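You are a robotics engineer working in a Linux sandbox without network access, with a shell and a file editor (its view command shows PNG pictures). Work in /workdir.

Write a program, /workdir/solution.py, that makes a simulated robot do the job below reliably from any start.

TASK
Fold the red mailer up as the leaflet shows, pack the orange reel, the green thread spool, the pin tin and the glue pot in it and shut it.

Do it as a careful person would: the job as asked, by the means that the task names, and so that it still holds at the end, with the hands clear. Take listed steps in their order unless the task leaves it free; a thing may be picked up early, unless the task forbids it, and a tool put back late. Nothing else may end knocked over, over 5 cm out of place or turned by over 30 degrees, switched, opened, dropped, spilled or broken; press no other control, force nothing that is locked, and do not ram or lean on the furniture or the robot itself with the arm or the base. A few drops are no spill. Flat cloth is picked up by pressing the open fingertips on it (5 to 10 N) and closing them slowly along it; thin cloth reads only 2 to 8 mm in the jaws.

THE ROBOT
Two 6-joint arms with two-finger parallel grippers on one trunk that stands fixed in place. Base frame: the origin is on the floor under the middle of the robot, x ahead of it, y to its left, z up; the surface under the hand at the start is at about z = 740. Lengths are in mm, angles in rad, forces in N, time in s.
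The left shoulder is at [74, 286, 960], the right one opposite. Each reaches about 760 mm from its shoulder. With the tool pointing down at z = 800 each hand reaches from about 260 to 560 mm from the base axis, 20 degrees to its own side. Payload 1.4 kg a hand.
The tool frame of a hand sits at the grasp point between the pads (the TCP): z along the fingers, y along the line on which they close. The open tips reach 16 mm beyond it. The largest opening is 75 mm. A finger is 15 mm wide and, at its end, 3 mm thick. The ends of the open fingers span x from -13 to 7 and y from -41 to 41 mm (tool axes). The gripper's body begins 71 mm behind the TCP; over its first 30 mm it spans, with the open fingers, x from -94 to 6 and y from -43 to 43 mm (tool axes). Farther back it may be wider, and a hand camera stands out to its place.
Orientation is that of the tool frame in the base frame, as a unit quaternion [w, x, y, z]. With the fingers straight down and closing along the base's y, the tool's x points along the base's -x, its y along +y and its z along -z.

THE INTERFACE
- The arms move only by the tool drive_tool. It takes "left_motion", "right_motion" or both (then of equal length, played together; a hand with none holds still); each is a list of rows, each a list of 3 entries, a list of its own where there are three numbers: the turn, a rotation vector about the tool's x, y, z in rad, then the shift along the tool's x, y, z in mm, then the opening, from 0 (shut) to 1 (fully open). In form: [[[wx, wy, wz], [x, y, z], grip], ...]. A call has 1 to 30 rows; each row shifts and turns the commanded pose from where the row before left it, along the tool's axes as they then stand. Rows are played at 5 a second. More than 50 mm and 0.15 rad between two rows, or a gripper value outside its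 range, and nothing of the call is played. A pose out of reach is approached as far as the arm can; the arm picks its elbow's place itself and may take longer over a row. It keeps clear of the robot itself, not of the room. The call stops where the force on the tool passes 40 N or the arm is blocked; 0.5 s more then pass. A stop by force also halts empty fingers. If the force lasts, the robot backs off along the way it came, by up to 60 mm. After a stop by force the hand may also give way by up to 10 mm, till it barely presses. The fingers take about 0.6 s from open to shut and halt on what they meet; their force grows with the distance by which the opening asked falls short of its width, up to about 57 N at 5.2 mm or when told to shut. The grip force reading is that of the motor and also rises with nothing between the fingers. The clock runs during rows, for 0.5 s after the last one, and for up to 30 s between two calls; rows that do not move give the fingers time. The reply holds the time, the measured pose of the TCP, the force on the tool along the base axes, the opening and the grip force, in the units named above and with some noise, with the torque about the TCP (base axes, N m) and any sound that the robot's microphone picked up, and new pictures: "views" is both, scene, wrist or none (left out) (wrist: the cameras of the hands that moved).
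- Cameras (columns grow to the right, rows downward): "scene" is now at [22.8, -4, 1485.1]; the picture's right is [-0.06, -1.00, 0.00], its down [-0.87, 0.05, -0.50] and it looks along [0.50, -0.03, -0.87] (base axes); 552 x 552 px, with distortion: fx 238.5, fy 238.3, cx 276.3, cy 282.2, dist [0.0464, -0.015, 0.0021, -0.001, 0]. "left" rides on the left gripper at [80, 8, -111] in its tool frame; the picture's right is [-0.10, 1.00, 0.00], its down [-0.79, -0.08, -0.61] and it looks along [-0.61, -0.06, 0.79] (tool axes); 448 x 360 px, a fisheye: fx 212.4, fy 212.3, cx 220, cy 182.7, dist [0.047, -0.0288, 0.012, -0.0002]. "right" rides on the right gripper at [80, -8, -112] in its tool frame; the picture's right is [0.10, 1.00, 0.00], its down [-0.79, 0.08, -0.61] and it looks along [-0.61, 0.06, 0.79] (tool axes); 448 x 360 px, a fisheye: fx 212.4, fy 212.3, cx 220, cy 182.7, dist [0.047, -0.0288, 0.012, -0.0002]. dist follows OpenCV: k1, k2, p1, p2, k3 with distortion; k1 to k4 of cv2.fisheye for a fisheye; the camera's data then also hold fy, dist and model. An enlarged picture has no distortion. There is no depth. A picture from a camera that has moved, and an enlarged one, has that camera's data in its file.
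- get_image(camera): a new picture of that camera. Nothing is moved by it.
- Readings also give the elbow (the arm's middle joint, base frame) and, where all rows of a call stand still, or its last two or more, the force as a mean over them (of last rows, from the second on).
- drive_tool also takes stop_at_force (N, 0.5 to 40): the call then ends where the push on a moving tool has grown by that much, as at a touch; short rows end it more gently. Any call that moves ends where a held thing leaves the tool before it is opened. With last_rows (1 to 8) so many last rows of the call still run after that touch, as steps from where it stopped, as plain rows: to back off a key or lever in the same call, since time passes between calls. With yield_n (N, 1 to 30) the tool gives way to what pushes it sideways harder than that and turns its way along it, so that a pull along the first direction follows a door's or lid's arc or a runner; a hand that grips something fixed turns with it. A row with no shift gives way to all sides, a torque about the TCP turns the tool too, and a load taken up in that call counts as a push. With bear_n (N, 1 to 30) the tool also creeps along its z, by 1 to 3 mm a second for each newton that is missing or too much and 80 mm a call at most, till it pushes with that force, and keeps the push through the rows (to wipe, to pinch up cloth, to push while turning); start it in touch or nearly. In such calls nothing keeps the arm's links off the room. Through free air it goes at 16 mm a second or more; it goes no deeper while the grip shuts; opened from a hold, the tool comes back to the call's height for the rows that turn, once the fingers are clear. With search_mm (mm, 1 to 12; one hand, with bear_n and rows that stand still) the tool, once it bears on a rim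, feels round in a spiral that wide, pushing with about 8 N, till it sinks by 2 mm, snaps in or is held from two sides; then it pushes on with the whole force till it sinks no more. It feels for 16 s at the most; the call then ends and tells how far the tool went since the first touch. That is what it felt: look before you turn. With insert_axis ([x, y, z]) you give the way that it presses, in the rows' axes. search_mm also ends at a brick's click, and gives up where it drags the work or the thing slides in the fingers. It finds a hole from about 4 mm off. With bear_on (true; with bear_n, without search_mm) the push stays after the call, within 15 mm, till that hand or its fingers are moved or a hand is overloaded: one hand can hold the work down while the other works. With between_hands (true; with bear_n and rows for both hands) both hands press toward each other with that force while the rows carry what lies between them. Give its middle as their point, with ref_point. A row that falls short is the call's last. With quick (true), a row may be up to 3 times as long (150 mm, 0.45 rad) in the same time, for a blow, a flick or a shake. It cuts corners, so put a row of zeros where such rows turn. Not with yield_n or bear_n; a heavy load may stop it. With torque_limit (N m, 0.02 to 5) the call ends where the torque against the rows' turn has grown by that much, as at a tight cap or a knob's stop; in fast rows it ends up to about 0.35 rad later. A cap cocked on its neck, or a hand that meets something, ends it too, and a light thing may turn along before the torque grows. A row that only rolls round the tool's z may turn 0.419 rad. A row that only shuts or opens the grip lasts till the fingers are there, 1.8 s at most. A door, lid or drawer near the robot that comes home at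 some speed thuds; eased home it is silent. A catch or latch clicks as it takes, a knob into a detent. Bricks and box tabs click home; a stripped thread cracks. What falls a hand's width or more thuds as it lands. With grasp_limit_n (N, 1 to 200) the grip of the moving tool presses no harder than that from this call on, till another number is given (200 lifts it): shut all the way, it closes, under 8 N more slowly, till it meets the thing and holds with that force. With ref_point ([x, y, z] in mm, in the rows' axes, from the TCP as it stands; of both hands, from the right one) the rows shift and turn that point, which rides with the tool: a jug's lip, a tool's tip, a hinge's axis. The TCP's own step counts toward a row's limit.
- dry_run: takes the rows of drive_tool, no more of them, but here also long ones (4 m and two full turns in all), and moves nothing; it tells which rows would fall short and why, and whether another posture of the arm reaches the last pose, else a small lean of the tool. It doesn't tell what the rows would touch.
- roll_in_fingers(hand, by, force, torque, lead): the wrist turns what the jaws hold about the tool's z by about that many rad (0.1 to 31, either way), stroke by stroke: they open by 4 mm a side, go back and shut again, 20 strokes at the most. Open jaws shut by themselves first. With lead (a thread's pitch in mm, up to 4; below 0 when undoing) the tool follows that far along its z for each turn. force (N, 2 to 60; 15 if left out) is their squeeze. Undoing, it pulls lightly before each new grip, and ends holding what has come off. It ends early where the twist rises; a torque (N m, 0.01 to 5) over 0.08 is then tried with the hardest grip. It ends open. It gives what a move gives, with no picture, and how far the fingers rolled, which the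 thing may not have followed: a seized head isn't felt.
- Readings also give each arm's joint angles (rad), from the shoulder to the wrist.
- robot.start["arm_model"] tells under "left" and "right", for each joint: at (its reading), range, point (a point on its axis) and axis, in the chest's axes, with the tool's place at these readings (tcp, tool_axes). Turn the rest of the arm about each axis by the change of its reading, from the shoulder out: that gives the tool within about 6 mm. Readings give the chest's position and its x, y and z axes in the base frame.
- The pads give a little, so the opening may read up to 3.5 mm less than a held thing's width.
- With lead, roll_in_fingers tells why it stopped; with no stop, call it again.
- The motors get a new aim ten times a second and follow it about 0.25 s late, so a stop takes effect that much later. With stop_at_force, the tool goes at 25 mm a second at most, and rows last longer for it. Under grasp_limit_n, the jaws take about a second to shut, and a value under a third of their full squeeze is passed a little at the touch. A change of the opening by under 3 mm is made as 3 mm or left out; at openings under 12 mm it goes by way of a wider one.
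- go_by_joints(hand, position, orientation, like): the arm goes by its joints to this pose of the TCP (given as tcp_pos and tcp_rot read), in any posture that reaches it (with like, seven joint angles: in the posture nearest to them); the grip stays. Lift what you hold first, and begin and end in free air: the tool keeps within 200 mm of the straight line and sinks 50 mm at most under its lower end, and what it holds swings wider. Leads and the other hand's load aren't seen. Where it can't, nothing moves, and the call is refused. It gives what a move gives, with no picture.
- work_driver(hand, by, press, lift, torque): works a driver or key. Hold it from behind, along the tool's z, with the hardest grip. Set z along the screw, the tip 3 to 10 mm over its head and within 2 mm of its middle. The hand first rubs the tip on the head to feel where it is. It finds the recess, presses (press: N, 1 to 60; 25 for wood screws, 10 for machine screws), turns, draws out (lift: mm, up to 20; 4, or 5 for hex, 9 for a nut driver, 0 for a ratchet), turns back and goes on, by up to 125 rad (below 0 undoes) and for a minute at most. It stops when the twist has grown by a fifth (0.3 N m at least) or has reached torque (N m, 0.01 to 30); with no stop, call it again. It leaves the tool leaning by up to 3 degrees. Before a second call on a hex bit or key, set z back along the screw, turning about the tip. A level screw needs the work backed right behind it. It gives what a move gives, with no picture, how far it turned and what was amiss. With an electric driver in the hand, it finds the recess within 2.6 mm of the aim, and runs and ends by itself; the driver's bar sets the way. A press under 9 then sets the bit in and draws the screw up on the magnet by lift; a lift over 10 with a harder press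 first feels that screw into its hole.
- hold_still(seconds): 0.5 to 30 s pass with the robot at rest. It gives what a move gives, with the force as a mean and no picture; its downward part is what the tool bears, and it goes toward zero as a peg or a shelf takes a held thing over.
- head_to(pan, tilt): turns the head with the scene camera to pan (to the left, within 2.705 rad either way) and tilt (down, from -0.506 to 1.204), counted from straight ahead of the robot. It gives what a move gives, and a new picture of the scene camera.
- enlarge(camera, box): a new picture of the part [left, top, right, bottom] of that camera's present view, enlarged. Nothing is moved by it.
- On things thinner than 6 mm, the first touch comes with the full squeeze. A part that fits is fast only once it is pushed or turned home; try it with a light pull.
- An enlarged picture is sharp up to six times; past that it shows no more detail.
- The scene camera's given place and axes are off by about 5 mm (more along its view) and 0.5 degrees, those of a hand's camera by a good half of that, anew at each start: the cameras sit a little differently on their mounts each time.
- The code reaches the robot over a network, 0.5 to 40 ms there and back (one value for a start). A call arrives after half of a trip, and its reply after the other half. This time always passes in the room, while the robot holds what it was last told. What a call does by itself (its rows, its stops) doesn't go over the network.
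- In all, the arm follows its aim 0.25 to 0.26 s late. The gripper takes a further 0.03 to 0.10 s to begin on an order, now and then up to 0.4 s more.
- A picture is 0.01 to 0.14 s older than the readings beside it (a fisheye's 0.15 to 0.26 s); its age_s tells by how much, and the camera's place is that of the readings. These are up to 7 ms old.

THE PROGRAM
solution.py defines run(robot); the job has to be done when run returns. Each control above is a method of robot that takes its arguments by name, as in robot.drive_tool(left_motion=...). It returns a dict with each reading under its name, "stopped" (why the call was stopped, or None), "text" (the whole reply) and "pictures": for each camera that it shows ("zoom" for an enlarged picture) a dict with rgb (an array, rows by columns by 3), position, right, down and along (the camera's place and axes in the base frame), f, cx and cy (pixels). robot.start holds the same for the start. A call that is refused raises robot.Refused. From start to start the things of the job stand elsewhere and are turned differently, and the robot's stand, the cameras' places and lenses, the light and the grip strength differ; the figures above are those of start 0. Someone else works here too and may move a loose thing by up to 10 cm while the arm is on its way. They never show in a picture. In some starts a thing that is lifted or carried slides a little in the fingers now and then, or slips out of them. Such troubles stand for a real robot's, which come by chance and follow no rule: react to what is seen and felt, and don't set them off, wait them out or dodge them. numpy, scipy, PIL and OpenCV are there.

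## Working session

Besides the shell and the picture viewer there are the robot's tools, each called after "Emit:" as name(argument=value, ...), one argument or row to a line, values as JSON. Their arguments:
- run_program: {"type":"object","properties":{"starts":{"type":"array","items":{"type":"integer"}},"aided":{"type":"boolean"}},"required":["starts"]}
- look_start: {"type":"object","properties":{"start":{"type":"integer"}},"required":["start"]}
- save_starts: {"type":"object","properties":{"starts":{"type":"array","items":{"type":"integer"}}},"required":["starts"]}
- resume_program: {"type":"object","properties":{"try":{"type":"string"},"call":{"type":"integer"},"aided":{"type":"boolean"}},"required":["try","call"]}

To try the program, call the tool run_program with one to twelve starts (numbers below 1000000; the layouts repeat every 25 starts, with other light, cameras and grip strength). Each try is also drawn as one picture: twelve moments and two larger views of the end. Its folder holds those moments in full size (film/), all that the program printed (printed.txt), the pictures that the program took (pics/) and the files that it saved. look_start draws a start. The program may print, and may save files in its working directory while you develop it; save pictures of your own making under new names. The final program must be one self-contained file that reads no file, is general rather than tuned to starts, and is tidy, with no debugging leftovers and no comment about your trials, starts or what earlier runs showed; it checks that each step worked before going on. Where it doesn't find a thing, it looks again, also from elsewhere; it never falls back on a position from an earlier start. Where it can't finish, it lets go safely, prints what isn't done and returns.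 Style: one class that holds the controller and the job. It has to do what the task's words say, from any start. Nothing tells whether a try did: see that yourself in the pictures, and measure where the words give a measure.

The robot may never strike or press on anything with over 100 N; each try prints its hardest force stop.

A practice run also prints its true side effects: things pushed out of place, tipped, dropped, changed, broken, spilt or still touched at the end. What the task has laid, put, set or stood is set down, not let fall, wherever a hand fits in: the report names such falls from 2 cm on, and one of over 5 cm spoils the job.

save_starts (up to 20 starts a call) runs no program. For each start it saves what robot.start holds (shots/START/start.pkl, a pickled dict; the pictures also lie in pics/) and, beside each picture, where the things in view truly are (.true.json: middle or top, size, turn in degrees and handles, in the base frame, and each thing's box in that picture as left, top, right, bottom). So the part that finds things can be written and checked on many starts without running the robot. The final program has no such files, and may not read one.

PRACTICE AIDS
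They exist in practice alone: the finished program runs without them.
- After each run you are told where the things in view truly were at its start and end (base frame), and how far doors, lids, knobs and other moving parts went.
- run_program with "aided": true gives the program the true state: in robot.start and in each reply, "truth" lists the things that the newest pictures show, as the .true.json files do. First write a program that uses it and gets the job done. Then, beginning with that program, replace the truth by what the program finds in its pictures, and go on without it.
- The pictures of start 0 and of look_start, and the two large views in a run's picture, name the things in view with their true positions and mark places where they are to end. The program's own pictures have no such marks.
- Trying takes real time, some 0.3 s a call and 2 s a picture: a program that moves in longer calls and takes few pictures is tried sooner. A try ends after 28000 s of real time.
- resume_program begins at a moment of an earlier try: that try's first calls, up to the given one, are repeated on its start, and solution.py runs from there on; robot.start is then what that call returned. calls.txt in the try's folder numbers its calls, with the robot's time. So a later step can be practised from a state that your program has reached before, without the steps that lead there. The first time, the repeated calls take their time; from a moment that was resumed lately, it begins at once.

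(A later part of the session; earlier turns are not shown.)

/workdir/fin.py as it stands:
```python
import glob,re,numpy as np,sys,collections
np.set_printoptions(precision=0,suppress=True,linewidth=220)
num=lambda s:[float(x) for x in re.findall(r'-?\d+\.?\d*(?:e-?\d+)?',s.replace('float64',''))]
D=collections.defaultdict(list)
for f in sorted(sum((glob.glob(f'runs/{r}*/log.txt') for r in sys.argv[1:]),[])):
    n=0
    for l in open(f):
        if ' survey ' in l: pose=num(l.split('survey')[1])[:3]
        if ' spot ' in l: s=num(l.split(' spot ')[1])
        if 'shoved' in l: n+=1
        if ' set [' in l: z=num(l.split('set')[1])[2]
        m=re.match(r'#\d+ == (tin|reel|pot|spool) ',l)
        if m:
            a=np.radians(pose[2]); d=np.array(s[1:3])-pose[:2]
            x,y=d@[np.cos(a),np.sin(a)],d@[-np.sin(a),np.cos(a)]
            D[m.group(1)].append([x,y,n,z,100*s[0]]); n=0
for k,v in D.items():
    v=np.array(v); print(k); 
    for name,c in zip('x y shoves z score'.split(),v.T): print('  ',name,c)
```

```bash
cd /workdir && cat src/20_vis.py | sed -n 1,330p
```

```text
def camera(picture):
    """A picture with its camera as the robot gives it."""
    left, _, right = np.linalg.svd(np.column_stack([picture['right'], picture['down'], picture['along']]))
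    return SimpleNamespace(rgb=picture['rgb'], place=np.array(picture['position'], float), axes=left @ right,
                           focal=np.array([picture['f'], picture.get('fy', picture['f'])]),
                           centre=np.array([picture['cx'], picture['cy']]),
                           dist=picture.get('dist'), fisheye=picture.get('model') == 'fisheye')


def placed(view, place, axes):
    return SimpleNamespace(**{**vars(view), 'place': place, 'axes': axes})


def nudged(view, change):
    """The view with its camera shifted (mm) and turned (rad) along the base axes."""
    return placed(view, view.place + change[:3], turn(change[3:]) @ view.axes)


def project(view, points):
    local = (np.asarray(points, float) - view.place) @ view.axes
    if view.fisheye:
        radius = np.linalg.norm(local[..., :2], axis=-1, keepdims=True) + 1e-9
        angle = np.minimum(np.arctan2(radius, local[..., 2:]), 1.6)
        flat = local[..., :2] / radius * angle * np.polyval([*view.dist[::-1], 1], angle ** 2)
    else:
        flat = local[..., :2] / np.maximum(local[..., 2:], 1)
        if view.dist is not None:
            k1, k2, p1, p2, k3 = view.dist
            square = (flat ** 2).sum(-1, keepdims=True)
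            flat = flat * (np.polyval([k3, k2, k1, 1], square) + 2 * flat @ [[p2], [p1]]) + square * [p2, p1]
    return view.centre + view.focal * flat


def ray(view, pixels):
    """Directions in the base frame in which the pixels look."""
    flat = (np.asarray(pixels, float) - view.centre) / view.focal
    if view.fisheye:
        radius = angle = np.linalg.norm(flat, axis=-1, keepdims=True) + 1e-9
        for _ in range(6):
            angle = radius / np.polyval([*view.dist[::-1], 1], angle ** 2)
        return np.concatenate([flat / radius * np.sin(angle), np.cos(angle)], -1) @ view.axes.T
    for _ in range(1 if view.dist is None else 6):
        way = np.concatenate([flat, np.ones_like(flat[..., :1])], -1) @ view.axes.T
        flat = flat - (project(view, view.place + 100 * way) - pixels) / view.focal
    return way


def sample(image, pixels):
    return cv2.remap(image, pixels[..., 0].astype('f4'), pixels[..., 1].astype('f4'), cv2.INTER_LINEAR)


def colours(view):
    """Warmth (log red/green), yellowness (log green/blue) and lightness of each pixel, less those of the table."""
    red, green, blue = np.log(cv2.GaussianBlur(view.rgb.astype('f4'), (0, 0), 0.7) + 2).transpose(2, 0, 1)
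    tones = np.dstack([red - green, green - blue, green])
    top = sample(tones, project(view, table_grid((460, 0), (180, 600), 5))).reshape(-1, 3)
    top = top[(top[:, 0] < 0.5) & (top[:, 1] > 0.12) & (top[:, 1] < 0.7) & (top[:, 2] > 3.5)]
    tones -= np.median(top, 0) if len(top) > 100 else np.array([0.13, 0.32, 4.8], 'f4')
    view.tones = tones
    view.card = tones[..., 0] - 0.5 * tones[..., 1] > 0.4
    view.bare = ~view.card & (tones[..., 1] > -0.13) & (tones[..., 2] > -0.9)
    view.table = cv2.inRange(tones, (-0.1, -0.08, -0.8), (0.12, 0.14, 0.5)) > 0
    return view


def card_outline(spacing=5.0):
    """Points along the edges of every panel, on both faces, each with a second point a little further along."""
    edges = {}
    for name, (_, _, outline) in PANELS.items():
        pairs = []
        for first, second in zip(outline, np.roll(outline, -1, 0)):
            length = np.linalg.norm(second - first)
            way = (second - first) / length
            for distance in np.linspace(3, length - 3, int(length / spacing)) if length > 12 else []:
                pairs += [[[*(first + (distance + ahead) * way), z] for ahead in (0, 1)] for z in (0, CARD)]
        edges[name] = np.array(pairs)
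    return edges


EDGES = card_outline()


def edge_points(pose, folds):
    return np.vstack([EDGES[name] @ axes.T + origin for name, (axes, origin) in panel_frames(pose, folds).items()])


def corners(pose, folds, heights=(0, CARD)):
    """The corners of each panel's faces in the base frame."""
    return [np.insert(PANELS[name][2], 2, z, 1) @ axes.T + origin
            for name, (axes, origin) in panel_frames(pose, folds).items() for z in heights]


def silhouette(view, pose, folds, scale=1.0):
    """The mailer as it would show in the view, drawn at the given scale."""
    mask = np.zeros([int(size * scale) for size in view.rgb.shape[:2]], 'u1')
    faces = corners(pose, folds)
    if view.fisheye:
        faces = [np.linspace(face, np.roll(face, -1, 0), 6, False, axis=1).reshape(-1, 3) for face in faces]
    pixels = np.round(8 * (scale * (project(view, np.vstack(faces)) + 0.5) - 0.5)).astype('i4')
    for face in np.split(pixels, np.cumsum([len(face) for face in faces])[:-1]):
        cv2.fillPoly(mask, [face], 1, shift=3)
    return mask


def agreement(view, scale):
    """A function of a pose and folds: how much more card than bare table the mailer's silhouette covers."""
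    evidence = cv2.resize(view.card.astype('f4') - view.bare, None, fx=scale, fy=scale, interpolation=cv2.INTER_AREA)
    return lambda pose, folds: (silhouette(view, pose, folds, scale) * evidence).sum()


def rim_points(view, pose, folds):
    """Which edge points lie on the silhouette's rim; their pixels and outward normals."""
    pairs = project(view, edge_points(pose, folds))
    pixels, along = pairs[:, 0], pairs[:, 1] - pairs[:, 0]
    normals = along[:, ::-1] * [1, -1] / (np.linalg.norm(along, axis=1, keepdims=True) + 1e-9)
    mask = silhouette(view, pose, folds).astype('f4')
    cover = sample(mask, pixels[:, None] + np.array([[-6], [-2.5], [2.5], [6]]) * normals[:, None])
    behind, ahead = cover[:, :2].mean(1), cover[:, 2:].mean(1)
    normals *= np.sign(behind - ahead)[:, None]
    twin = np.arange(len(pixels)) ^ 1
    chosen = (np.abs(behind - ahead) > 0.95) & (((pixels - pixels[twin]) * normals).sum(1) >= 0)
    return chosen, pixels[chosen], normals[chosen]


def find_edges(view, pixels, normals, reach):
    """Where card turns to bare table along these normals, and along which of them it does."""
    steps = np.arange(-reach - 4, reach + 4.01, 0.5)
    lines = pixels[:, None] + steps[None, :, None] * normals[:, None]
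    card, bare = sample(view.card.astype('f4'), lines), sample(view.bare.astype('f4'), lines)
    light = sample(np.exp(view.tones[..., 2]), lines)
    rise = np.maximum(light[:, 5:-3] - light[:, 3:-5], 0)
    score = rise * (card[:, :-8] > 0.5) * (bare[:, 8:] > 0.5) * np.exp(-0.5 * (steps[4:-4] / reach) ** 2)
    weight = rise ** 2 * (np.abs(np.arange(rise.shape[1]) - score.argmax(1)[:, None]) <= 3) + 1e-9
    return pixels + (weight @ steps[4:-4] / weight.sum(1))[:, None] * normals, score.max(1) > 0


def fit_rim(scene_of, spread, reaches):
    """Changes, each about its spread at most, that lay the mailer's rim on the picture's.

    scene_of(changes) gives the view, the pose and the folds. Also tells how many rim points fit, and their share.
    """
    change = np.zeros(len(spread))
    for reach in reaches:
        view, pose, folds = scene_of(change)
        chosen, pixels, normals = rim_points(view, pose, folds)
        if len(pixels) == 0:
            return change, 0, 0.0
        edges, found = find_edges(view, pixels, normals, reach)

        def misfit(trial):
            view, pose, folds = scene_of(trial)
            offsets = (project(view, edge_points(pose, folds)[chosen, 0]) - edges) * normals
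            return np.r_[offsets[found].sum(1), trial / spread]

        result = least_squares(misfit, change, loss='soft_l1', f_scale=max(0.5, reach / 8), x_scale=spread,
                               max_nfev=8)
        change = result.x
    close = (np.abs(result.fun[:-len(spread)]) < 1.5).sum()
    return change, close, close / max(found.sum(), 1)


def find_apex(view, guess):
    """The top of the dark fingertip near a pixel of an enlarged hand picture."""
    left, top = np.maximum(guess.astype(int) - 45, 0)
    patch = cv2.GaussianBlur(view.rgb[top:top + 100, left:left + 90, 0].astype('f4'), (0, 0), 0.8)
    dark, light = np.percentile(patch[-15:], 10), np.percentile(patch[:40], 15)
    finger = cv2.morphologyEx((patch < (dark + light) / 2).astype('u1'), cv2.MORPH_OPEN,
                              cv2.getStructuringElement(cv2.MORPH_ELLIPSE, (5, 5)))
    _, labels, stats, _ = cv2.connectedComponentsWithStats(finger)
    if light < 1.4 * dark or len(stats) < 2:
        return None
    rows, columns = np.nonzero(labels == 1 + stats[1:, cv2.CC_STAT_AREA].argmax())
    return np.array([left + columns[rows <= rows.min() + 3].mean(), top + rows.min()]) if rows.min() > 2 else None


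def cut_edges(view, pose, folds, name):
    """Pixels of those cut edges of a panel that face the camera."""
    axes, origin = panel_frames(pose, folds)[name]
    edges = EDGES[name] @ axes.T + origin
    middles = (edges[::2, 0] + edges[1::2, 0]) / 2
    outward, sight = np.cross(edges[::2, 1] - edges[::2, 0], axes[:, 2]), view.place - middles
    facing = (outward * sight).sum(1) / np.linalg.norm(sight, axis=1)
    return project(view, middles[facing > min(0.6, facing.max() - 0.1)])


def fold_angle(view, pose, folds, name, angles):
    """The angle at which a panel's pale cut edges and its outline best match the view, and how pale those edges are."""
    lines = cv2.morphologyEx(view.tones @ np.array([1, -0.5, 0], 'f4'), cv2.MORPH_BLACKHAT, np.ones((13, 13), 'u1'))
    states, agrees = [{**folds, name: angle} for angle in angles], agreement(view, 0.5)
    pale = np.array([sample(lines, cut_edges(view, pose, state, name)[None]).mean() for state in states])
    overlap = np.array([agrees(pose, state) for state in states])
    best = np.argmax(pale + 40 * overlap / np.abs(overlap).max())
    return angles[best], pale[best]
```

```bash
cd /workdir && cat src/40_see.py
```

```text
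    # ---------------------------------------------------------------- seeing

    def at(self, point):
        """A point of the box frame in the base frame."""
        return on_table(self.pose, point)

    def overview(self):
        self.head = camera(self.call('get_image', camera='scene')['pictures']['scene'])
        return colours(nudged(self.head, self.head_error))

    def close_up(self, points, margin=20):
        """An enlarged picture from the head that takes in these points."""
        pixels = project(nudged(self.head, self.head_error), points)
        half = min(np.ptp(pixels, axis=0).max() / 2 + margin, 270)
        middle = np.clip((pixels.min(0) + pixels.max(0)) / 2, half, len(self.head.rgb) - half)
        box = [int(value) for value in (*(middle - half), *(middle + half))]
        picture = self.call('enlarge', camera='scene', box=box)['pictures']['zoom']
        return colours(nudged(camera(picture), self.head_error))

    def find_mailer(self):
        """Find the mailer anywhere on the table."""
        view = self.overview()
        grid = table_grid((480, 0), (420, 700), 4, CARD)
        _, labels, stats, _ = cv2.connectedComponentsWithStats(laid_on(grid, view, view.card))
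        if stats[1:, cv2.CC_STAT_AREA].max(initial=0) < 800:
            raise RuntimeError('the mailer is not to be seen')
        middle = grid[labels == 1 + stats[1:, cv2.CC_STAT_AREA].argmax()].mean(0)
        poses = [np.r_[(place - spin(yaw) @ MIDDLE)[:2], yaw] for yaw in range(-180, 180, 8)
                 for place in table_grid(middle[:2], (50, 50), 24).reshape(-1, 3)]
        self.pose = max(poses, key=partial(agreement(view, 0.5), folds=self.folds))

    def align_head(self):
        """Correct the head camera so that its last picture shows the flat blank where it is known to lie."""
        change, count, share = fit_rim(lambda trial: (nudged(self.view, trial), self.pose, FLAT),
                                       np.array([8, 8, 8, 0.01, 0.01, 0.01]), (20, 10, 6, 4, 3))
        self.log('head', change[:3], np.degrees(change[3:]), count, round(share, 2))  #DBG
        if count < 120 or share < 0.85:
            raise RuntimeError('the blank does not show clearly from the head')
        self.head_error = self.head_error + change

    def fit_mailer(self, view, loose):
        """Fit the mailer's pose, and the folds of the loose panels within their given ranges, to a view.

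        Tells which share of the mailer the view then belies.
        """
        ranges, agrees = np.array([50, 50, 25, *loose.values()], float), agreement(view, 0.25)

        def state(change):
            folds = {**self.folds, **{name: self.folds[name] + part for name, part in zip(loose, change[3:])}}
            return self.pose + change[:3], folds

        def overlap(change):
            return agrees(*state(change)) - 10 * ((change / ranges) ** 2).sum()

        rough = np.zeros(len(ranges))
        for size in (1.0, 1.0, 0.4, 0.4, 0.15):
            for step in np.diag(ranges) * size / 5:
                rough = max((rough + count * step for count in range(-5, 6)), key=overlap)
        fine = fit_rim(lambda change: (view, *state(rough + change)), ranges / 5, (10, 6, 4, 3))[0]
        count = share = 0  #DBG
        self.pose, self.folds = state(rough + fine)
        self.pose[2] = wrap(self.pose[2])
        self.view = view
        mask = silhouette(view, self.pose, self.folds) > 0
        belied = (view.bare[mask].sum() + 1) / ((view.card | view.bare)[mask].sum() + 1)
        self.log('survey', self.pose, {k: round(float(self.folds[k])) for k in loose}, count, round(share, 2), round(belied, 3), self.told(loose))  #DBG
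        return belied

    def survey(self, loose=None):
        """Look where the mailer is now and how far the loose panels are folded; search for it if it is gone."""
        for look in range(4):
            before = self.pose
            belied = self.fit_mailer(self.close_up(np.vstack(corners(self.pose, self.folds)), 30), loose or {})
            if belied < 0.3 and not off_by(self.pose, before, (30, 30, 12)):
                return
            if belied >= 0.3 and look < 3:
                self.find_mailer()
        raise RuntimeError('the mailer cannot be made out')

    def choose(self, *guesses):
        """Take on that one of several guesses at some folds which a new picture bears out best; tells its number."""
        states = [{**self.folds, **guess} for guess in guesses]
        view = self.close_up(np.vstack([face for folds in states for face in corners(self.pose, folds)]), 30)
        best = np.argmax([agreement(view, 1)(self.pose, folds) for folds in states])
        self.log('choose', best, [int(agreement(view, 1)(self.pose, folds)) for folds in states], self.told())  #DBG
        self.folds = states[best]
        return best

    def gauge(self, name, least, most):
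        """Measure one fold in the last view of the mailer; tells whether its cut edge showed."""
        self.folds[name], pale = fold_angle(self.view, self.pose, self.folds, name, np.arange(least, most, 1.5))
        self.log('gauge', name, self.folds[name], round(pale, 2))  #DBG
        return pale > 0.2

    def make_sure(self, tolerance=(9, 9, 4)):
        """Make sure that the mailer still lies where the hands are heading for."""
        before = self.pose
        self.survey()
        if off_by(self.pose, before, tolerance):
            raise RuntimeError('the mailer has moved')

    def told(self, names=()):  #DBG
        m = self.truth.get('red mailer')  #DBG
        return '' if not m else f"| true {m['centre'][:2]} {m['yaw']} t{m['tilt']} " + ' '.join(f"{''.join(w[0] + ('' if w[0] not in 'fl' else w[1]) for w in t['name'].split()[2:])}={t['now']:.0f}" for t in self.reply.get('truth') or [] if 'now' in t and abs(t['now']) > 1.5 and not any(w in t['name'] for w in getattr(self, 'mute', ())))  #DBG

    # ---------------------------------------------------------------- calibrating

    def viewpoint(self, hand, place, heading, tilt):
        """A goal at this place and lean, rolled so that the hand's camera sees the blank."""
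        def merit(goal):
            sight = self.at([0, 50, 0]) - goal.point - goal.tool @ [80, 0, -127]
            strained = self.posture(hand, goal)[1] < 0.2
            return goal.tool @ [-0.45, 0, 0.89] @ sight / np.linalg.norm(sight) - 9 * strained

        return max((stop(place, pointing(heading, tilt, roll)) for roll in range(-180, 180, 10)), key=merit)

    def hand_view(self, hand, picture=None):
        """A picture from a hand, with its camera where it truly is."""
        arm = self.arms[hand]
        view = on_hand(camera(picture or self.call('get_image', camera=hand)['pictures'][hand]), arm.read, arm.model)
        tcp, tool = self.true_pose(hand)
        return colours(placed(view, tcp + tool @ view.place, tool @ view.axes))

    def sight_fingertips(self, hand):
        """The rays along which the hand's camera sees its open fingertips, in the tool frame as it is given."""
        picture = self.call('enlarge', camera=hand, box=[140, 110, 300, 240])['pictures']['zoom']
        view = on_hand(camera(picture), self.arms[hand].read, arm_model(hand, np.zeros(18)))
        apexes = [find_apex(view, project(view, APEX * [1, finger, 1])) for finger in (1, -1)]
        if all(apex is not None for apex in apexes):
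            return view.place, ray(view, apexes) / np.linalg.norm(ray(view, apexes), axis=1, keepdims=True)

    def sight_blank(self, hand):
        """Where the hand's camera is, going by the blank in its picture."""
        arm = self.arms[hand]
        picture = self.call('get_image', camera=hand)['pictures'][hand]
        view = self.hand_view(hand, picture)
        fits = [fit_rim(lambda trial: (nudged(view, trial), self.pose, FLAT), np.repeat([15, 0.1], 3), reaches)
                for reaches in ((36, 26, 16, 10, 6, 4, 3), (12, 8, 5, 3))]
        change, count, share = max(fits, key=lambda fit: fit[1] * fit[2])
        if share < 0.95 or count < 120: self.log('sight', hand, change[:3], np.degrees(change[3:]), count, round(share, 2))  #DBG
        if count > 70 and share > 0.92 and np.linalg.norm(change[:3]) < 45:
            seen = nudged(view, change)
            return SimpleNamespace(q=arm.q, way=arm.way, weight=torques(hand, arm.q)[0], read=arm.read,
                                   given=camera(picture), place=seen.place, axes=seen.axes)

    def fit_arms(self, sights, tips):
        """Fit both arms, their cameras' mounts and the blank's pose to what the hands have seen."""
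        spread = np.r_[ARM_SPREAD, ARM_SPREAD, 8, 8, 0.7]
        pivot = self.at([0, 0, 0])

        def misfit(figures):
            parts, blank = [figures / spread], spin(figures[38])
            for hand, own in zip(HANDS, np.split(figures[:36], 2)):
                model = arm_model(hand, own)
                for place, rays in tips[hand]:
                    offsets = APEX * [[1, 1, 1], [1, -1, 1]] - place - model.mount_shift
                    parts.append(np.cross(offsets, rays @ model.mount_turn.T).ravel() / 0.25)
                for sight in sights[hand]:
                    tcp, tool = true_pose(hand, model, sight.q, sight.way, sight.weight)
                    mount = on_hand(sight.given, sight.read, model)
                    seen_tool = blank @ sight.axes @ mount.axes.T
                    seen_tcp = pivot + blank @ (sight.place - pivot) + [*figures[36:38], 0] - seen_tool @ mount.place
                    parts += [seen_tcp - tcp, 200 * between(tool, seen_tool)]
            return np.concatenate(parts)

        result = least_squares(misfit, np.zeros(39), loss='soft_l1', f_scale=2, x_scale=spread, max_nfev=12)
        for hand, own in zip(HANDS, np.split(result.x[:36], 2)):
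            self.arms[hand].model = arm_model(hand, own)
            self.take_over(hand)
        self.figures = result.x  #DBG
        return result.x[36:], np.percentile(np.abs(result.fun[39:]), 85)

    def calibrate(self):
        """Find the flat blank, and learn the errors of both arms and of all cameras from pictures of it."""
        self.call('head_to', pan=0, tilt=1.0)
        self.stand_back()
        self.find_mailer()
        self.survey()
        self.align_head()
        sights, tips = {hand: [] for hand in HANDS}, {hand: [] for hand in HANDS}
        for hand in HANDS:
            side, earlier = SIDE[hand], []
            toward = min(share * side * self.at(MIDDLE)[1] for share in (0.4, 0.8))
            for index, (x, y, z, heading, tilt) in enumerate(VIEWPOINTS):
                place = [x, side * (y + toward), TABLE + z]
                self.swing(rest=2, **{hand: self.viewpoint(hand, place, side * heading, tilt)})
                sights[hand] += filter(None, [self.sight_blank(hand)])
                for seen in [] if tips[hand] else filter(None, [self.sight_fingertips(hand)]):
                    tips[hand] = [tip for other in earlier if np.abs(seen[1] - other[1]).max() < 0.004
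                                  for tip in (seen, other)]
                    earlier.append(seen)
                if index in (0, 2) and sights[hand]:
                    self.fit_arms(sights, tips)
            self.swing(**{hand: self.parked(hand)})
        if min(map(len, sights.values())) < 5 or not all(tips.values()):
            raise RuntimeError('the hands see too little of the blank')
        before = self.pose
        self.make_sure((1.5, 1.5, 1))
        correction, error = self.fit_arms(sights, tips)
        self.pose = before + correction
        for k in (0, 18): self.log('arm', np.degrees(self.figures[k:k + 6]), self.figures[k + 6:k + 9], np.degrees(self.figures[k + 9:k + 12]), self.figures[k + 12:k + 15])  #DBG
        self.log('calibrated', self.pose, 'error', round(error, 2))  #DBG
        self.align_head()
        if error > 2.5:
            raise RuntimeError('the pictures from the hands do not agree')
```

```bash
cd /workdir && stat -c '%y %n' final_v1.py runs/102_start300/solution.py runs/102_*/film.png runs/101_start239/film.png runs/100_start239/film.png runs/097_start228/solution.py runs/097_start243/film.png runs/096_start220/film.png; grep -n "def checkpoint" -A32 src/30_ctrl.py; grep -n "def take_over" -A14 src/30_ctrl.py; grep -n "def where" -A16 src/30_ctrl.py; grep -n "def peek" -A8 src/30_ctrl.py; ls runs/097_start228; python3 fin.py 092 097
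```

```text
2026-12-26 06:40:12.522063453 +0000 final_v1.py
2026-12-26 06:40:40.674335849 +0000 runs/102_start300/solution.py
1970-01-01 00:00:00.000000000 +0000 runs/102_start300/film.png
1970-01-01 00:00:00.000000000 +0000 runs/102_start301/film.png
1970-01-01 00:00:00.000000000 +0000 runs/102_start302/film.png
1970-01-01 00:00:00.000000000 +0000 runs/102_start305/film.png
1970-01-01 00:00:00.000000000 +0000 runs/102_start309/film.png
1970-01-01 00:00:00.000000000 +0000 runs/102_start316/film.png
1970-01-01 00:00:00.000000000 +0000 runs/102_start317/film.png
1970-01-01 00:00:00.000000000 +0000 runs/102_start319/film.png
1970-01-01 00:00:00.000000000 +0000 runs/102_start320/film.png
1970-01-01 00:00:00.000000000 +0000 runs/102_start321/film.png
1970-01-01 00:00:00.000000000 +0000 runs/102_start322/film.png
1970-01-01 00:00:00.000000000 +0000 runs/102_start324/film.png
1970-01-01 00:00:00.000000000 +0000 runs/101_start239/film.png
1970-01-01 00:00:00.000000000 +0000 runs/100_start239/film.png
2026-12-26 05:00:19.070157841 +0000 runs/097_start228/solution.py
1970-01-01 00:00:00.000000000 +0000 runs/097_start243/film.png
1970-01-01 00:00:00.000000000 +0000 runs/096_start220/film.png
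61:    def take_over(self, hand):
62-        """Plan on from where the arm is read to be."""
63-        arm = self.arms[hand]
64-        arm.goal = stop(self.fingertip(hand), self.true_pose(hand)[1], min(arm.width, OPEN) * (arm.width > 3))
65-        arm.turning_point = self.posture(hand, arm.goal)[0]
66-
67-    def cast_off(self, hand):
68-        """Note that the robot no longer has the command that was reckoned for this hand."""
69-        self.arms[hand].command, self.arms[hand].adrift = self.arms[hand].read, True
70-        self.take_over(hand)
71-
72-    # ---------------------------------------------------------------- moving
73-
74-    def posture(self, hand, goal):
75-        """True joint angles at a goal, and by how much they keep within their ranges."""
calls.txt
ck_cal.pkl
ck_ears.pkl
ck_ears1.pkl
ck_flap.pkl
ck_lane.pkl
ck_pot.pkl
ck_reel.pkl
ck_shut.pkl
ck_side1.pkl
ck_sides.pkl
ck_spool.pkl
ck_tin.pkl
ck_walls.pkl
ck_wing1.pkl
ck_wings.pkl
film
film.png
log.txt
pics
printed.txt
solution.py
tin
   x [41. 42. 43. 45. 40. 43. 40. 45. 42. 47. 44. 41. 42. 41. 43. 43. 43. 41. 44. 41. 43. 43. 42. 45.]
   y [-21. -21. -20. -19. -23. -20. -23. -20. -22.   3. -19. -22. -22. -22. -21. -20. -19. -23. -22. -23. -19. -23. -21. -22.]
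   shoves [1. 1. 1. 1. 1. 1. 1. 1. 1. 3. 1. 1. 1. 1. 1. 1. 1. 1. 1. 1. 1. 1. 1. 1.]
   z [752. 752. 753. 752. 752. 752. 752. 752. 752. 762. 751. 752. 752. 752. 752. 752. 752. 751. 752. 752. 752. 752. 752. 752.]
   score [61. 63. 65. 78. 60. 72. 56. 74. 62. 61. 71. 61. 65. 62. 69. 73. 78. 63. 62. 64. 77. 66. 72. 67.]
reel
   x [40. 43. 45. 41. 42. 41. 41. 43. 42. 39. 42. 42. 43. 42. 40. 45. 42. 42. 44. 40. 42. 41. 41. 43.]
   y [35. 34. 35. 35. 35. 34. 35. 30. 35. 33. 35. 35. 35. 35. 35. 35. 35. 34. 34. 34. 35. 34. 35. 35.]
   shoves [1. 1. 1. 1. 1. 1. 1. 1. 1. 3. 1. 1. 1. 1. 1. 1. 1. 1. 1. 1. 1. 1. 1. 1.]
   z [752. 751. 751. 752. 754. 752. 752. 751. 752. 753. 751. 751. 751. 751. 751. 751. 752. 751. 752. 755. 751. 751. 752. 752.]
   score [77. 78. 77. 78. 76. 77. 77. 77. 77. 79. 77. 78. 77. 79. 77. 79. 79. 78. 78. 78. 79. 79. 77. 78.]
pot
   x [-45. -47. -44. -43. -44. -44. -46. -44. -44. -44. -42. -46. -44. -44. -45. -45. -46. -44. -44. -42. -46. -45. -46. -43.]
   y [34. 34. 34. 35. 35. 37. 34. 37. 34. 36. 36. 29. 32. 35. 32. 34. 33. 36. 32. 33. 37. 37. 34. 34.]
   shoves [2. 1. 1. 2. 1. 2. 1. 1. 2. 2. 2. 1. 1. 2. 1. 1. 1. 1. 1. 2. 2. 2. 1. 1.]
   z [756. 756. 757. 756. 756. 756. 756. 756. 756. 757. 756. 756. 756. 756. 756. 756. 756. 756. 758. 756. 756. 756. 757. 756.]
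   score [88. 88. 86. 84. 82. 77. 87. 82. 86. 83. 84. 83. 83. 85. 83. 85. 85. 84. 86. 86. 79. 82. 86. 86.]
spool
   x [-19. -22. -17. -19. -20. -19. -20. -21. -22. -23. -19. -25. -20. -20. -20. -17. -19. -21. -18. -21. -21. -20. -19. -17.]
   y [-10. -11. -16. -14. -12. -15. -13. -14. -13. -12. -10. -16. -12. -13. -15. -13. -10. -14. -15. -15. -13. -12. -16. -14.]
   shoves [0. 0. 0. 0. 0. 0. 0. 0. 0. 0. 0. 0. 0. 0. 0. 0. 0. 0. 0. 0. 0. 0. 0. 0.]
   z [757. 756. 756. 757. 757. 756. 756. 756. 756. 756. 756. 756. 756. 756. 756. 756. 759. 756. 756. 756. 756. 757. 756. 757.]
   score [86. 89. 86. 87. 87. 86. 86. 85. 87. 87. 89. 87. 87. 88. 87. 91. 88. 86. 86. 88. 88. 89. 86. 87.]
```

```bash
cd /workdir && cat > /tmp/pk.py <<'E'
import sys,glob
from PIL import Image, ImageDraw
R=sorted(glob.glob(f'/workdir/runs/{sys.argv[1]}_*'))
W=Image.new('RGB',(4*440,((len(R)+3)//4)*400))
for i,r in enumerate(R):
    Z=sorted(glob.glob(r+'/pics/*_zoom.png'),key=lambda f:int(f.split('/')[-1].split('_')[0]))
    f=Z[int(sys.argv[2])]
    im=Image.open(f).convert('RGB').crop((100,110,470,450)).resize((440,400),Image.LANCZOS).point(lambda v:255*(v/255)**0.7)
    ImageDraw.Draw(im).text((5,5),r[-8:]+' '+f[-12:],fill='blue'); W.paste(im,(i%4*440,i//4*400))
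W.save('/workdir/pics/'+sys.argv[3])
E
cp /tmp/pk.py pk.py; python3 pk.py 102 -2 m2.png; python3 pk.py 102 -1 m3.png
```

```text
(no output)
```

View /workdir/pics/m2.png

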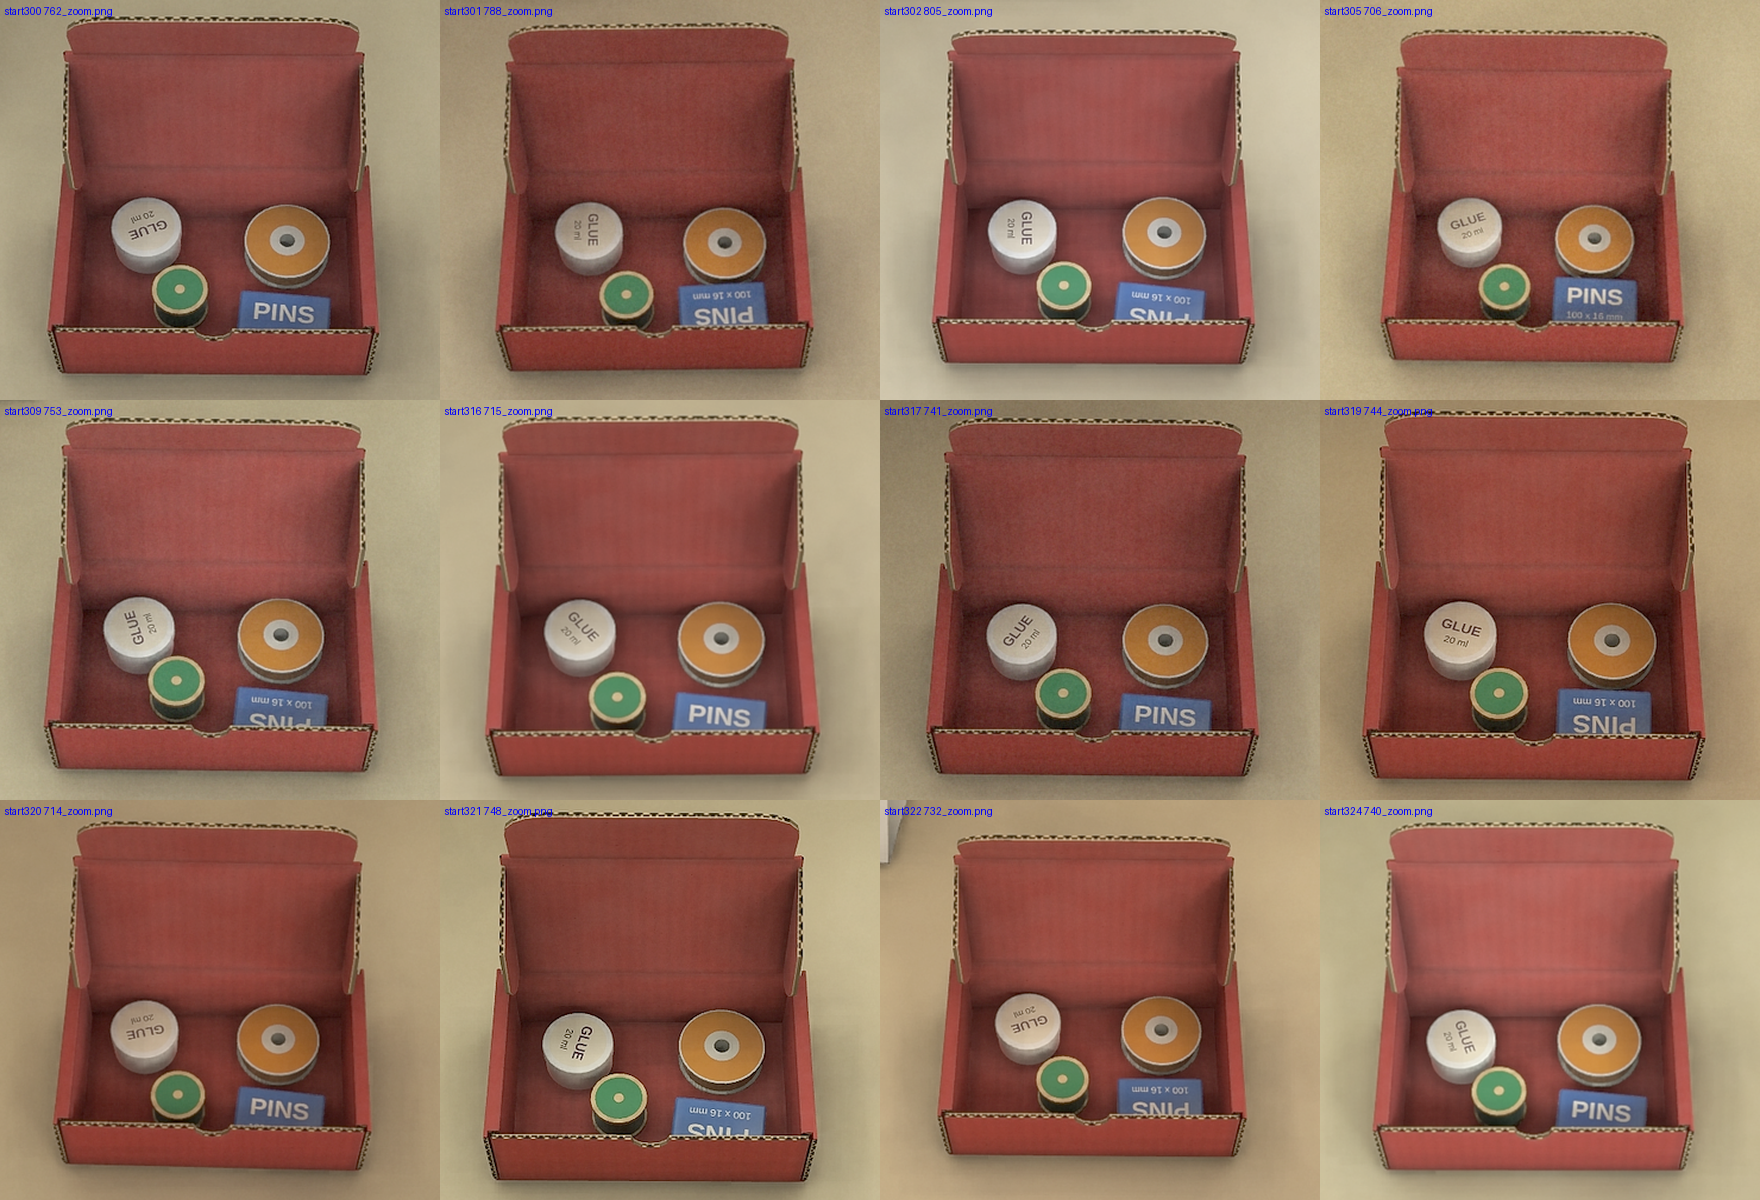

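View /workdir/pics/m3.png

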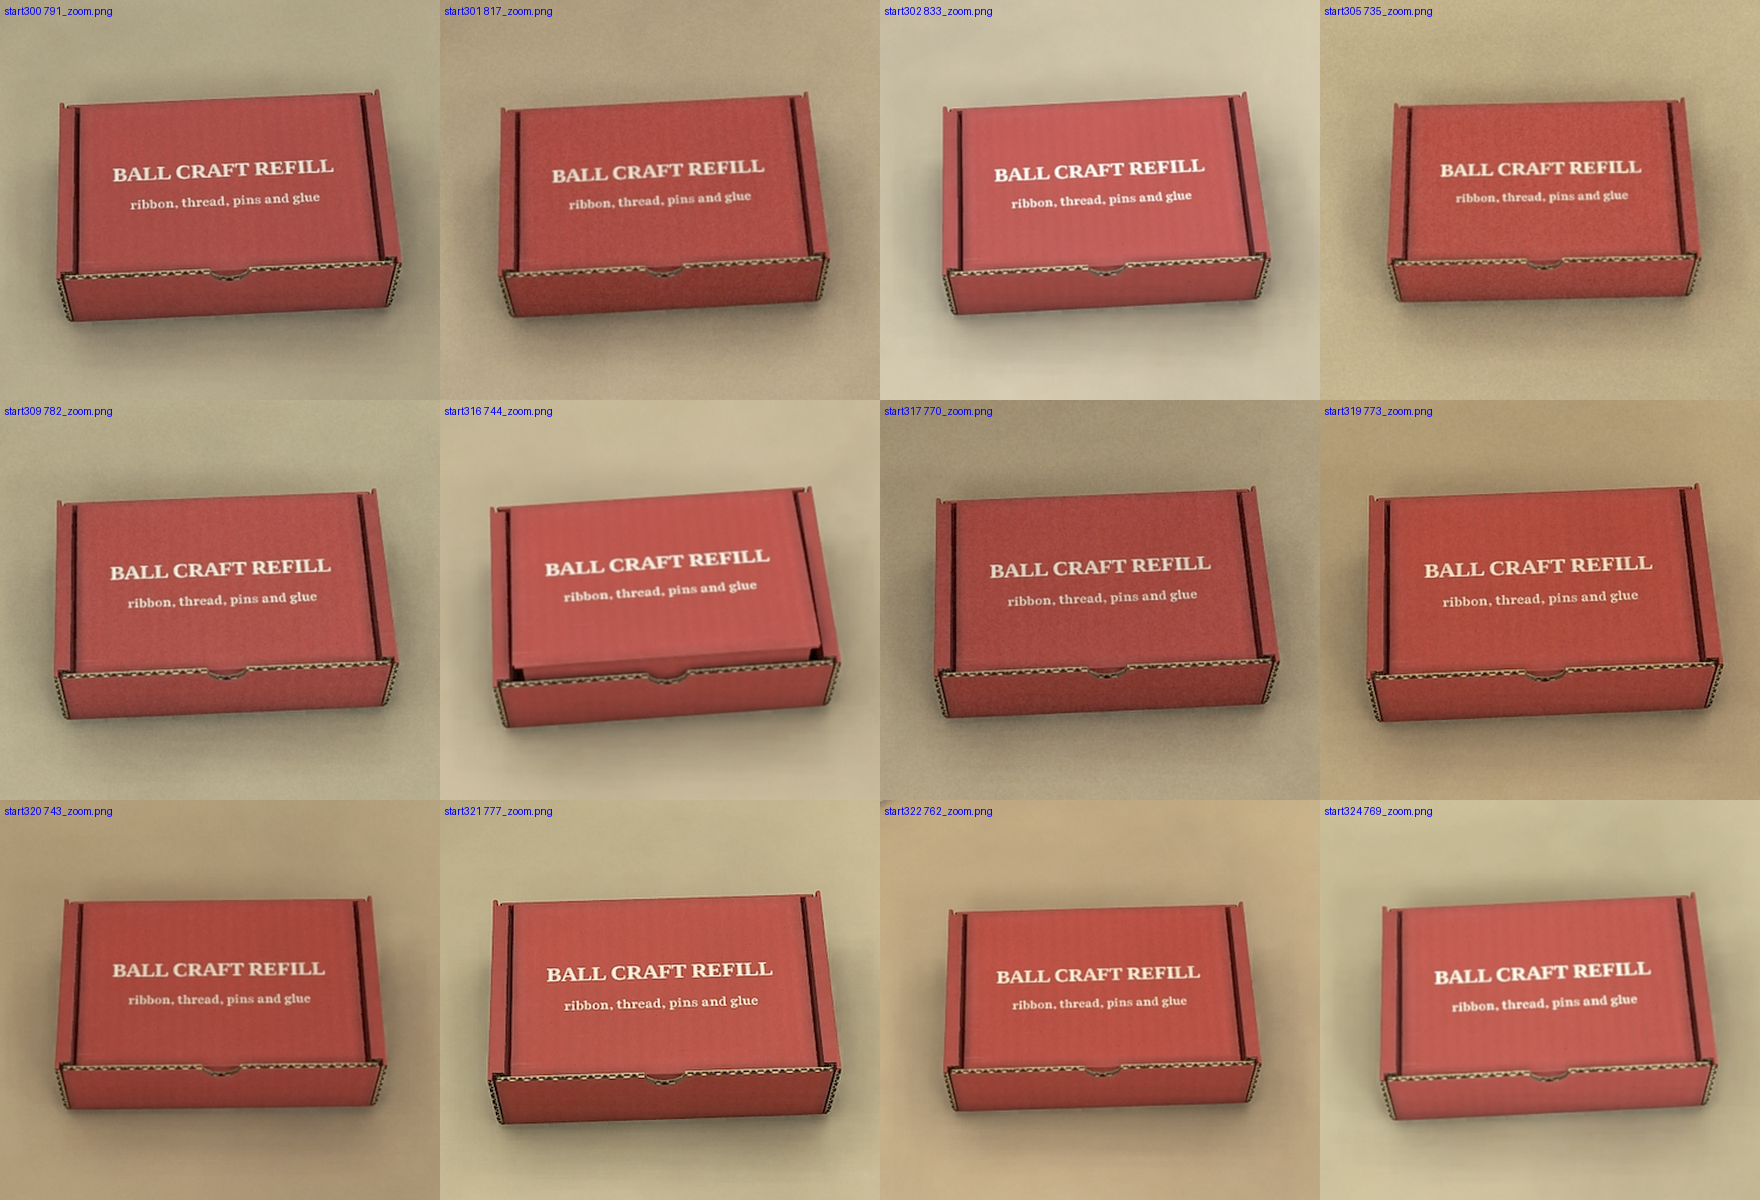

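```bash
cd /workdir && sed -n 1,260p src/30_ctrl.py
```

```text
class MailerPacker:
    """Controller for the two soft arms, and the job itself."""

    def __init__(self, robot):
        self.robot = robot
        self.calls = 0  #DBG
        self.truth = {}  #DBG
        self.logfile = open('log.txt', 'w')  #DBG
        self.arms = {hand: SimpleNamespace(model=arm_model(hand, np.zeros(18)), way=np.zeros(6), adrift=True)
                     for hand in HANDS}
        self.heard = ''
        self.load = None
        self.read(robot.start)
        for hand, arm in self.arms.items():
            arm.command = arm.read
            self.take_over(hand)
        self.pose = np.zeros(3)
        self.folds = dict(FLAT)
        self.head_error = np.zeros(6)
        self.head = self.view = self.room = self.table_edge = None
        self.items = [SimpleNamespace(**item, size=item['sizes'][0], place=None, yaw=0.0, hand=None, upset=False)
                      for item in ITEMS]

    # ---------------------------------------------------------------- talking to the robot

    def log(self, *words):  #DBG
        print(f'#{self.calls}', *words, file=self.logfile, flush=True)  #DBG

    def read(self, reply):
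        self.reply = reply  #DBG
        for hand, arm in self.arms.items():
            if hand + '_tcp_pos' in reply:
                w, x, y, z = reply[hand + '_tcp_rot']
                arm.read = np.array(reply[hand + '_tcp_pos']), Rotation.from_quat([x, y, z, w]).as_matrix()
                arm.q = np.delete(reply[hand + '_joint angles'], 2)
                arm.force = np.array(reply[hand + '_contact_force'])  #DBG
                arm.width = reply[hand + '_opening']
        for t in reply.get('truth') or []: self.truth[t['name']] = t  #DBG
        extra = [l for l in reply['text'].split('\n') if l.strip() and not l.startswith(('left_', 'right_', 'chest', 'head pan', 'clock', 'left joints allow', 'right joints allow', 'stops so far'))]  #DBG
        if self.calls and (extra or reply.get('stopped')) and 'left_tcp_pos' in reply and 'cx and cy' not in reply['text']: self.log('!!', ' | '.join(extra)[:170])  #DBG
        return reply

    def call(self, name, **arguments):
        self.calls += 1  #DBG
        try:
            return self.read(getattr(self.robot, name)(**arguments))
        except self.robot.Refused as refusal:
            for hand in HANDS:
                self.cast_off(hand)
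            raise RuntimeError(str(refusal)) from refusal

    def true_pose(self, hand):
        arm = self.arms[hand]
        return true_pose(hand, arm.model, arm.q, arm.way, torques(hand, arm.q)[0])

    def fingertip(self, hand, finger=0):
        tcp, tool = self.true_pose(hand)
        return tcp + tool @ [0, finger * self.arms[hand].width / 2, TIP]

    def take_over(self, hand):
        """Plan on from where the arm is read to be."""
        arm = self.arms[hand]
        arm.goal = stop(self.fingertip(hand), self.true_pose(hand)[1], min(arm.width, OPEN) * (arm.width > 3))
        arm.turning_point = self.posture(hand, arm.goal)[0]

    def cast_off(self, hand):
        """Note that the robot no longer has the command that was reckoned for this hand."""
        self.arms[hand].command, self.arms[hand].adrift = self.arms[hand].read, True
        self.take_over(hand)

    # ---------------------------------------------------------------- moving

    def posture(self, hand, goal):
        """True joint angles at a goal, and by how much they keep within their ranges."""
        model = self.arms[hand].model
        return joints_for(hand, model.seat.T @ (tcp_of(goal) - model.shift), model.seat.T @ goal.tool)

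    def command_for(self, hand, goal):
        """The pose to command so that the tool truly gets to the goal and pushes as the goal asks."""
        arm = self.arms[hand]
        q, margin = self.posture(hand, goal)
        self.worst = min(getattr(self, 'worst', 1), margin)  #DBG
        moved = np.abs(q - arm.turning_point) > 0.002
        arm.way = np.where(moved, np.sign(q - arm.turning_point), arm.way)
        arm.turning_point = np.where(moved, q, arm.turning_point)
        weight, load = torques(hand, q, goal.push)
        tcp, tool = chain(hand, q + load / STIFFNESS)[:2]
        load /= max(1, np.linalg.norm(tcp - tcp_of(goal)) / 115, np.linalg.norm(between(tool, goal.tool)) / 0.4)
        lag = (BACKLASH + FRICTION + LOAD_FRICTION * np.abs(weight - load)) * arm.way
        q = q - arm.model.zero - DROOP + lag + load / STIFFNESS - FLEX * (weight - load)
        arm.asked = np.clip(q, JOINT_MIN + 0.01, JOINT_MAX - 0.01)  #DBG
        return chain(hand, np.clip(q, JOINT_MIN + 0.01, JOINT_MAX - 0.01))[:2]

    def rows_for(self, paths):
        """Rows that take each hand through its goals, and for each row the number of its goal."""
        rows, numbers = {hand: [] for hand in paths}, []
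        for number, goals in enumerate(zip(*paths.values())):
            aims = {hand: self.command_for(hand, goal) for hand, goal in zip(paths, goals)}
            parts = 1 + int(max(max(np.linalg.norm(aim[0] - self.arms[hand].command[0]) / 49,
                                    np.linalg.norm(between(self.arms[hand].command[1], aim[1])) / 0.148)
                                for hand, aim in aims.items()))
            numbers += [number] * parts
            for hand, goal in zip(paths, goals):
                arm = self.arms[hand]
                (place, tool), aim = arm.command, aims[hand]
                twist, shift = between(tool, aim[1]) / parts, (aim[0] - place) / parts
                for _ in range(parts):
                    rows[hand].append([twist.round(9).tolist(), (tool.T @ shift).round(7).tolist(),
                                       goal.opening / OPEN])
                    tool = tool @ turn(twist)
                arm.command, arm.goal = aim, goal
        return rows, numbers

    def play(self, paths, rest=1, **options):
        """Send each hand through its goals, one row a goal. Card that slips from between the fingers is no mishap."""
        self.worst = 1  #DBG
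        rows, numbers = self.rows_for(paths)
        if self.worst < 0: self.log('!! margin', list(paths), round(self.worst, 2))  #DBG
        for hand_rows in rows.values():
            hand_rows += [[[0.0] * 3, [0.0] * 3, hand_rows[-1][2]]] * rest
        for first in range(0, len(hand_rows), 30):
            reply = self.call('drive_tool', **{hand + '_motion': rows[hand][first:first + 30] for hand in rows},
                              **options)
            self.heard += reply['text']
            shortfall = max(map(float, re.findall(r'short by ([\d.]+) mm', reply['text'])), default=-1)
            if reply['stopped'] or shortfall > 8:
                break
            for hand in paths:
                self.arms[hand].adrift |= shortfall >= 0
        else:
            return
        idle = {hand: arm.goal for hand, arm in self.arms.items()}
        for hand in HANDS if reply['stopped'] else paths:
            self.cast_off(hand)
        if self.load or 'left the tool' not in (reply['stopped'] or ''):
            raise RuntimeError(reply['stopped'] or 'a hand fell short of its way')
        row = first + int(re.search(r'stopped in row (\d+)', reply['text']).group(1))
        number = numbers[min(row, len(numbers) - 1)]
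        self.move(4, rest=0, **{**idle, **{hand: path[number] for hand, path in paths.items()}})
        self.play({hand: path[number:] for hand, path in paths.items()}, rest, **options)

    def move(self, step=20.0, rest=1, **ways):
        """Move hands in straight lines through waypoints, in step with each other; step is in mm a row."""
        ways = {hand: [self.arms[hand].goal] + (way if isinstance(way, list) else [way])
                for hand, way in ways.items()}
        paths = {hand: [] for hand in ways}
        for index in range(1, max(map(len, ways.values()))):
            legs = {hand: (way[min(index - 1, len(way) - 1)], way[min(index, len(way) - 1)])
                    for hand, way in ways.items()}
            length = max(max(np.linalg.norm(blend(first, second, 0).point - second.point),
                             120 * np.linalg.norm(between(first.tool, second.tool)),
                             2.5 * np.linalg.norm(second.push - first.push),
                             0.5 * abs(second.opening - first.opening)) for first, second in legs.values())
            count = max(1, int(np.ceil(length / step)))
            for hand, leg in legs.items():
                paths[hand] += [blend(*leg, (row + 1) / count) for row in range(count)]
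        self.play(paths, rest)

    def swing(self, rest=1, **goals):
        """Move hands to goals along straight lines in joint space; for free air."""
        if min(self.posture(hand, goal)[1] for hand, goal in goals.items()) < -0.3:
            raise RuntimeError('the work is out of reach')
        ends = {hand: [self.posture(hand, goal)[0] for goal in (self.arms[hand].goal, goals[hand])] for hand in goals}
        count = 1 + int(max(np.abs((last - first) * [13, 13, 13, 9, 9, 8]).max() for first, last in ends.values()))
        paths = {hand: [] for hand in goals}
        for hand, (first, last) in ends.items():
            model = self.arms[hand].model
            for row in range(1, count):
                tcp, tool = chain(hand, first + (last - first) * row / count)[:2]
                paths[hand].append(stop(model.seat @ (tcp + TIP * tool[:, 2]) + model.shift, model.seat @ tool,
                                        goals[hand].opening))
            paths[hand].append(goals[hand])
        self.play(paths, rest)
        for hand, goal in goals.items():
            if rest and np.linalg.norm(self.fingertip(hand, goal.finger) - goal.point) > 9: self.where(hand, '!! astray')  #DBG
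            if self.arms[hand].adrift or rest and np.linalg.norm(self.fingertip(hand, goal.finger) - goal.point) > 9:
                self.anchor(hand, goal)

    def follow(self, hand, goals, step=5.0, lead=np.zeros(3)):
        """Move a hand through goals against a resistance, aiming further each time by what it fell short."""
        for goal in goals:
            self.move(step, **{hand: self.altered(goal, lead, push=goal.push)})
            short = goal.point - self.fingertip(hand, goal.finger)
            if getattr(self, 'verbose', 0): self.log('  follow', spin(self.pose[2]).T @ -short, 'lead', spin(self.pose[2]).T @ lead, self.told())  #DBG
            lead = lead + 0.5 * short
            lead /= max(1, np.linalg.norm(lead) / 40)
        return lead

    def grip(self, hand, opening, limit=200):
        """Open or close the jaws while the arm stands still; they squeeze no harder than the limit from now on."""
        goal = self.arms[hand].goal
        self.play({hand: [stop(tcp_of(goal) + TIP * goal.tool[:, 2], goal.tool, opening, goal.push)]},
                  grasp_limit_n=limit)

    def anchor(self, hand, goal):
        """Tie the reckoned command to the robot's own again, at a goal in free air."""
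        arm = self.arms[hand]
        arm.command, arm.goal, arm.adrift = self.command_for(hand, goal), goal, False
        x, y, z, w = Rotation.from_matrix(arm.command[1]).as_quat().tolist()
        self.call('go_by_joints', hand=hand, position=arm.command[0].tolist(), orientation=[w, x, y, z])

    def parked(self, hand):
        return stop([290, 520 * SIDE[hand], TABLE + 190], pointing(45 * SIDE[hand], 0))
```

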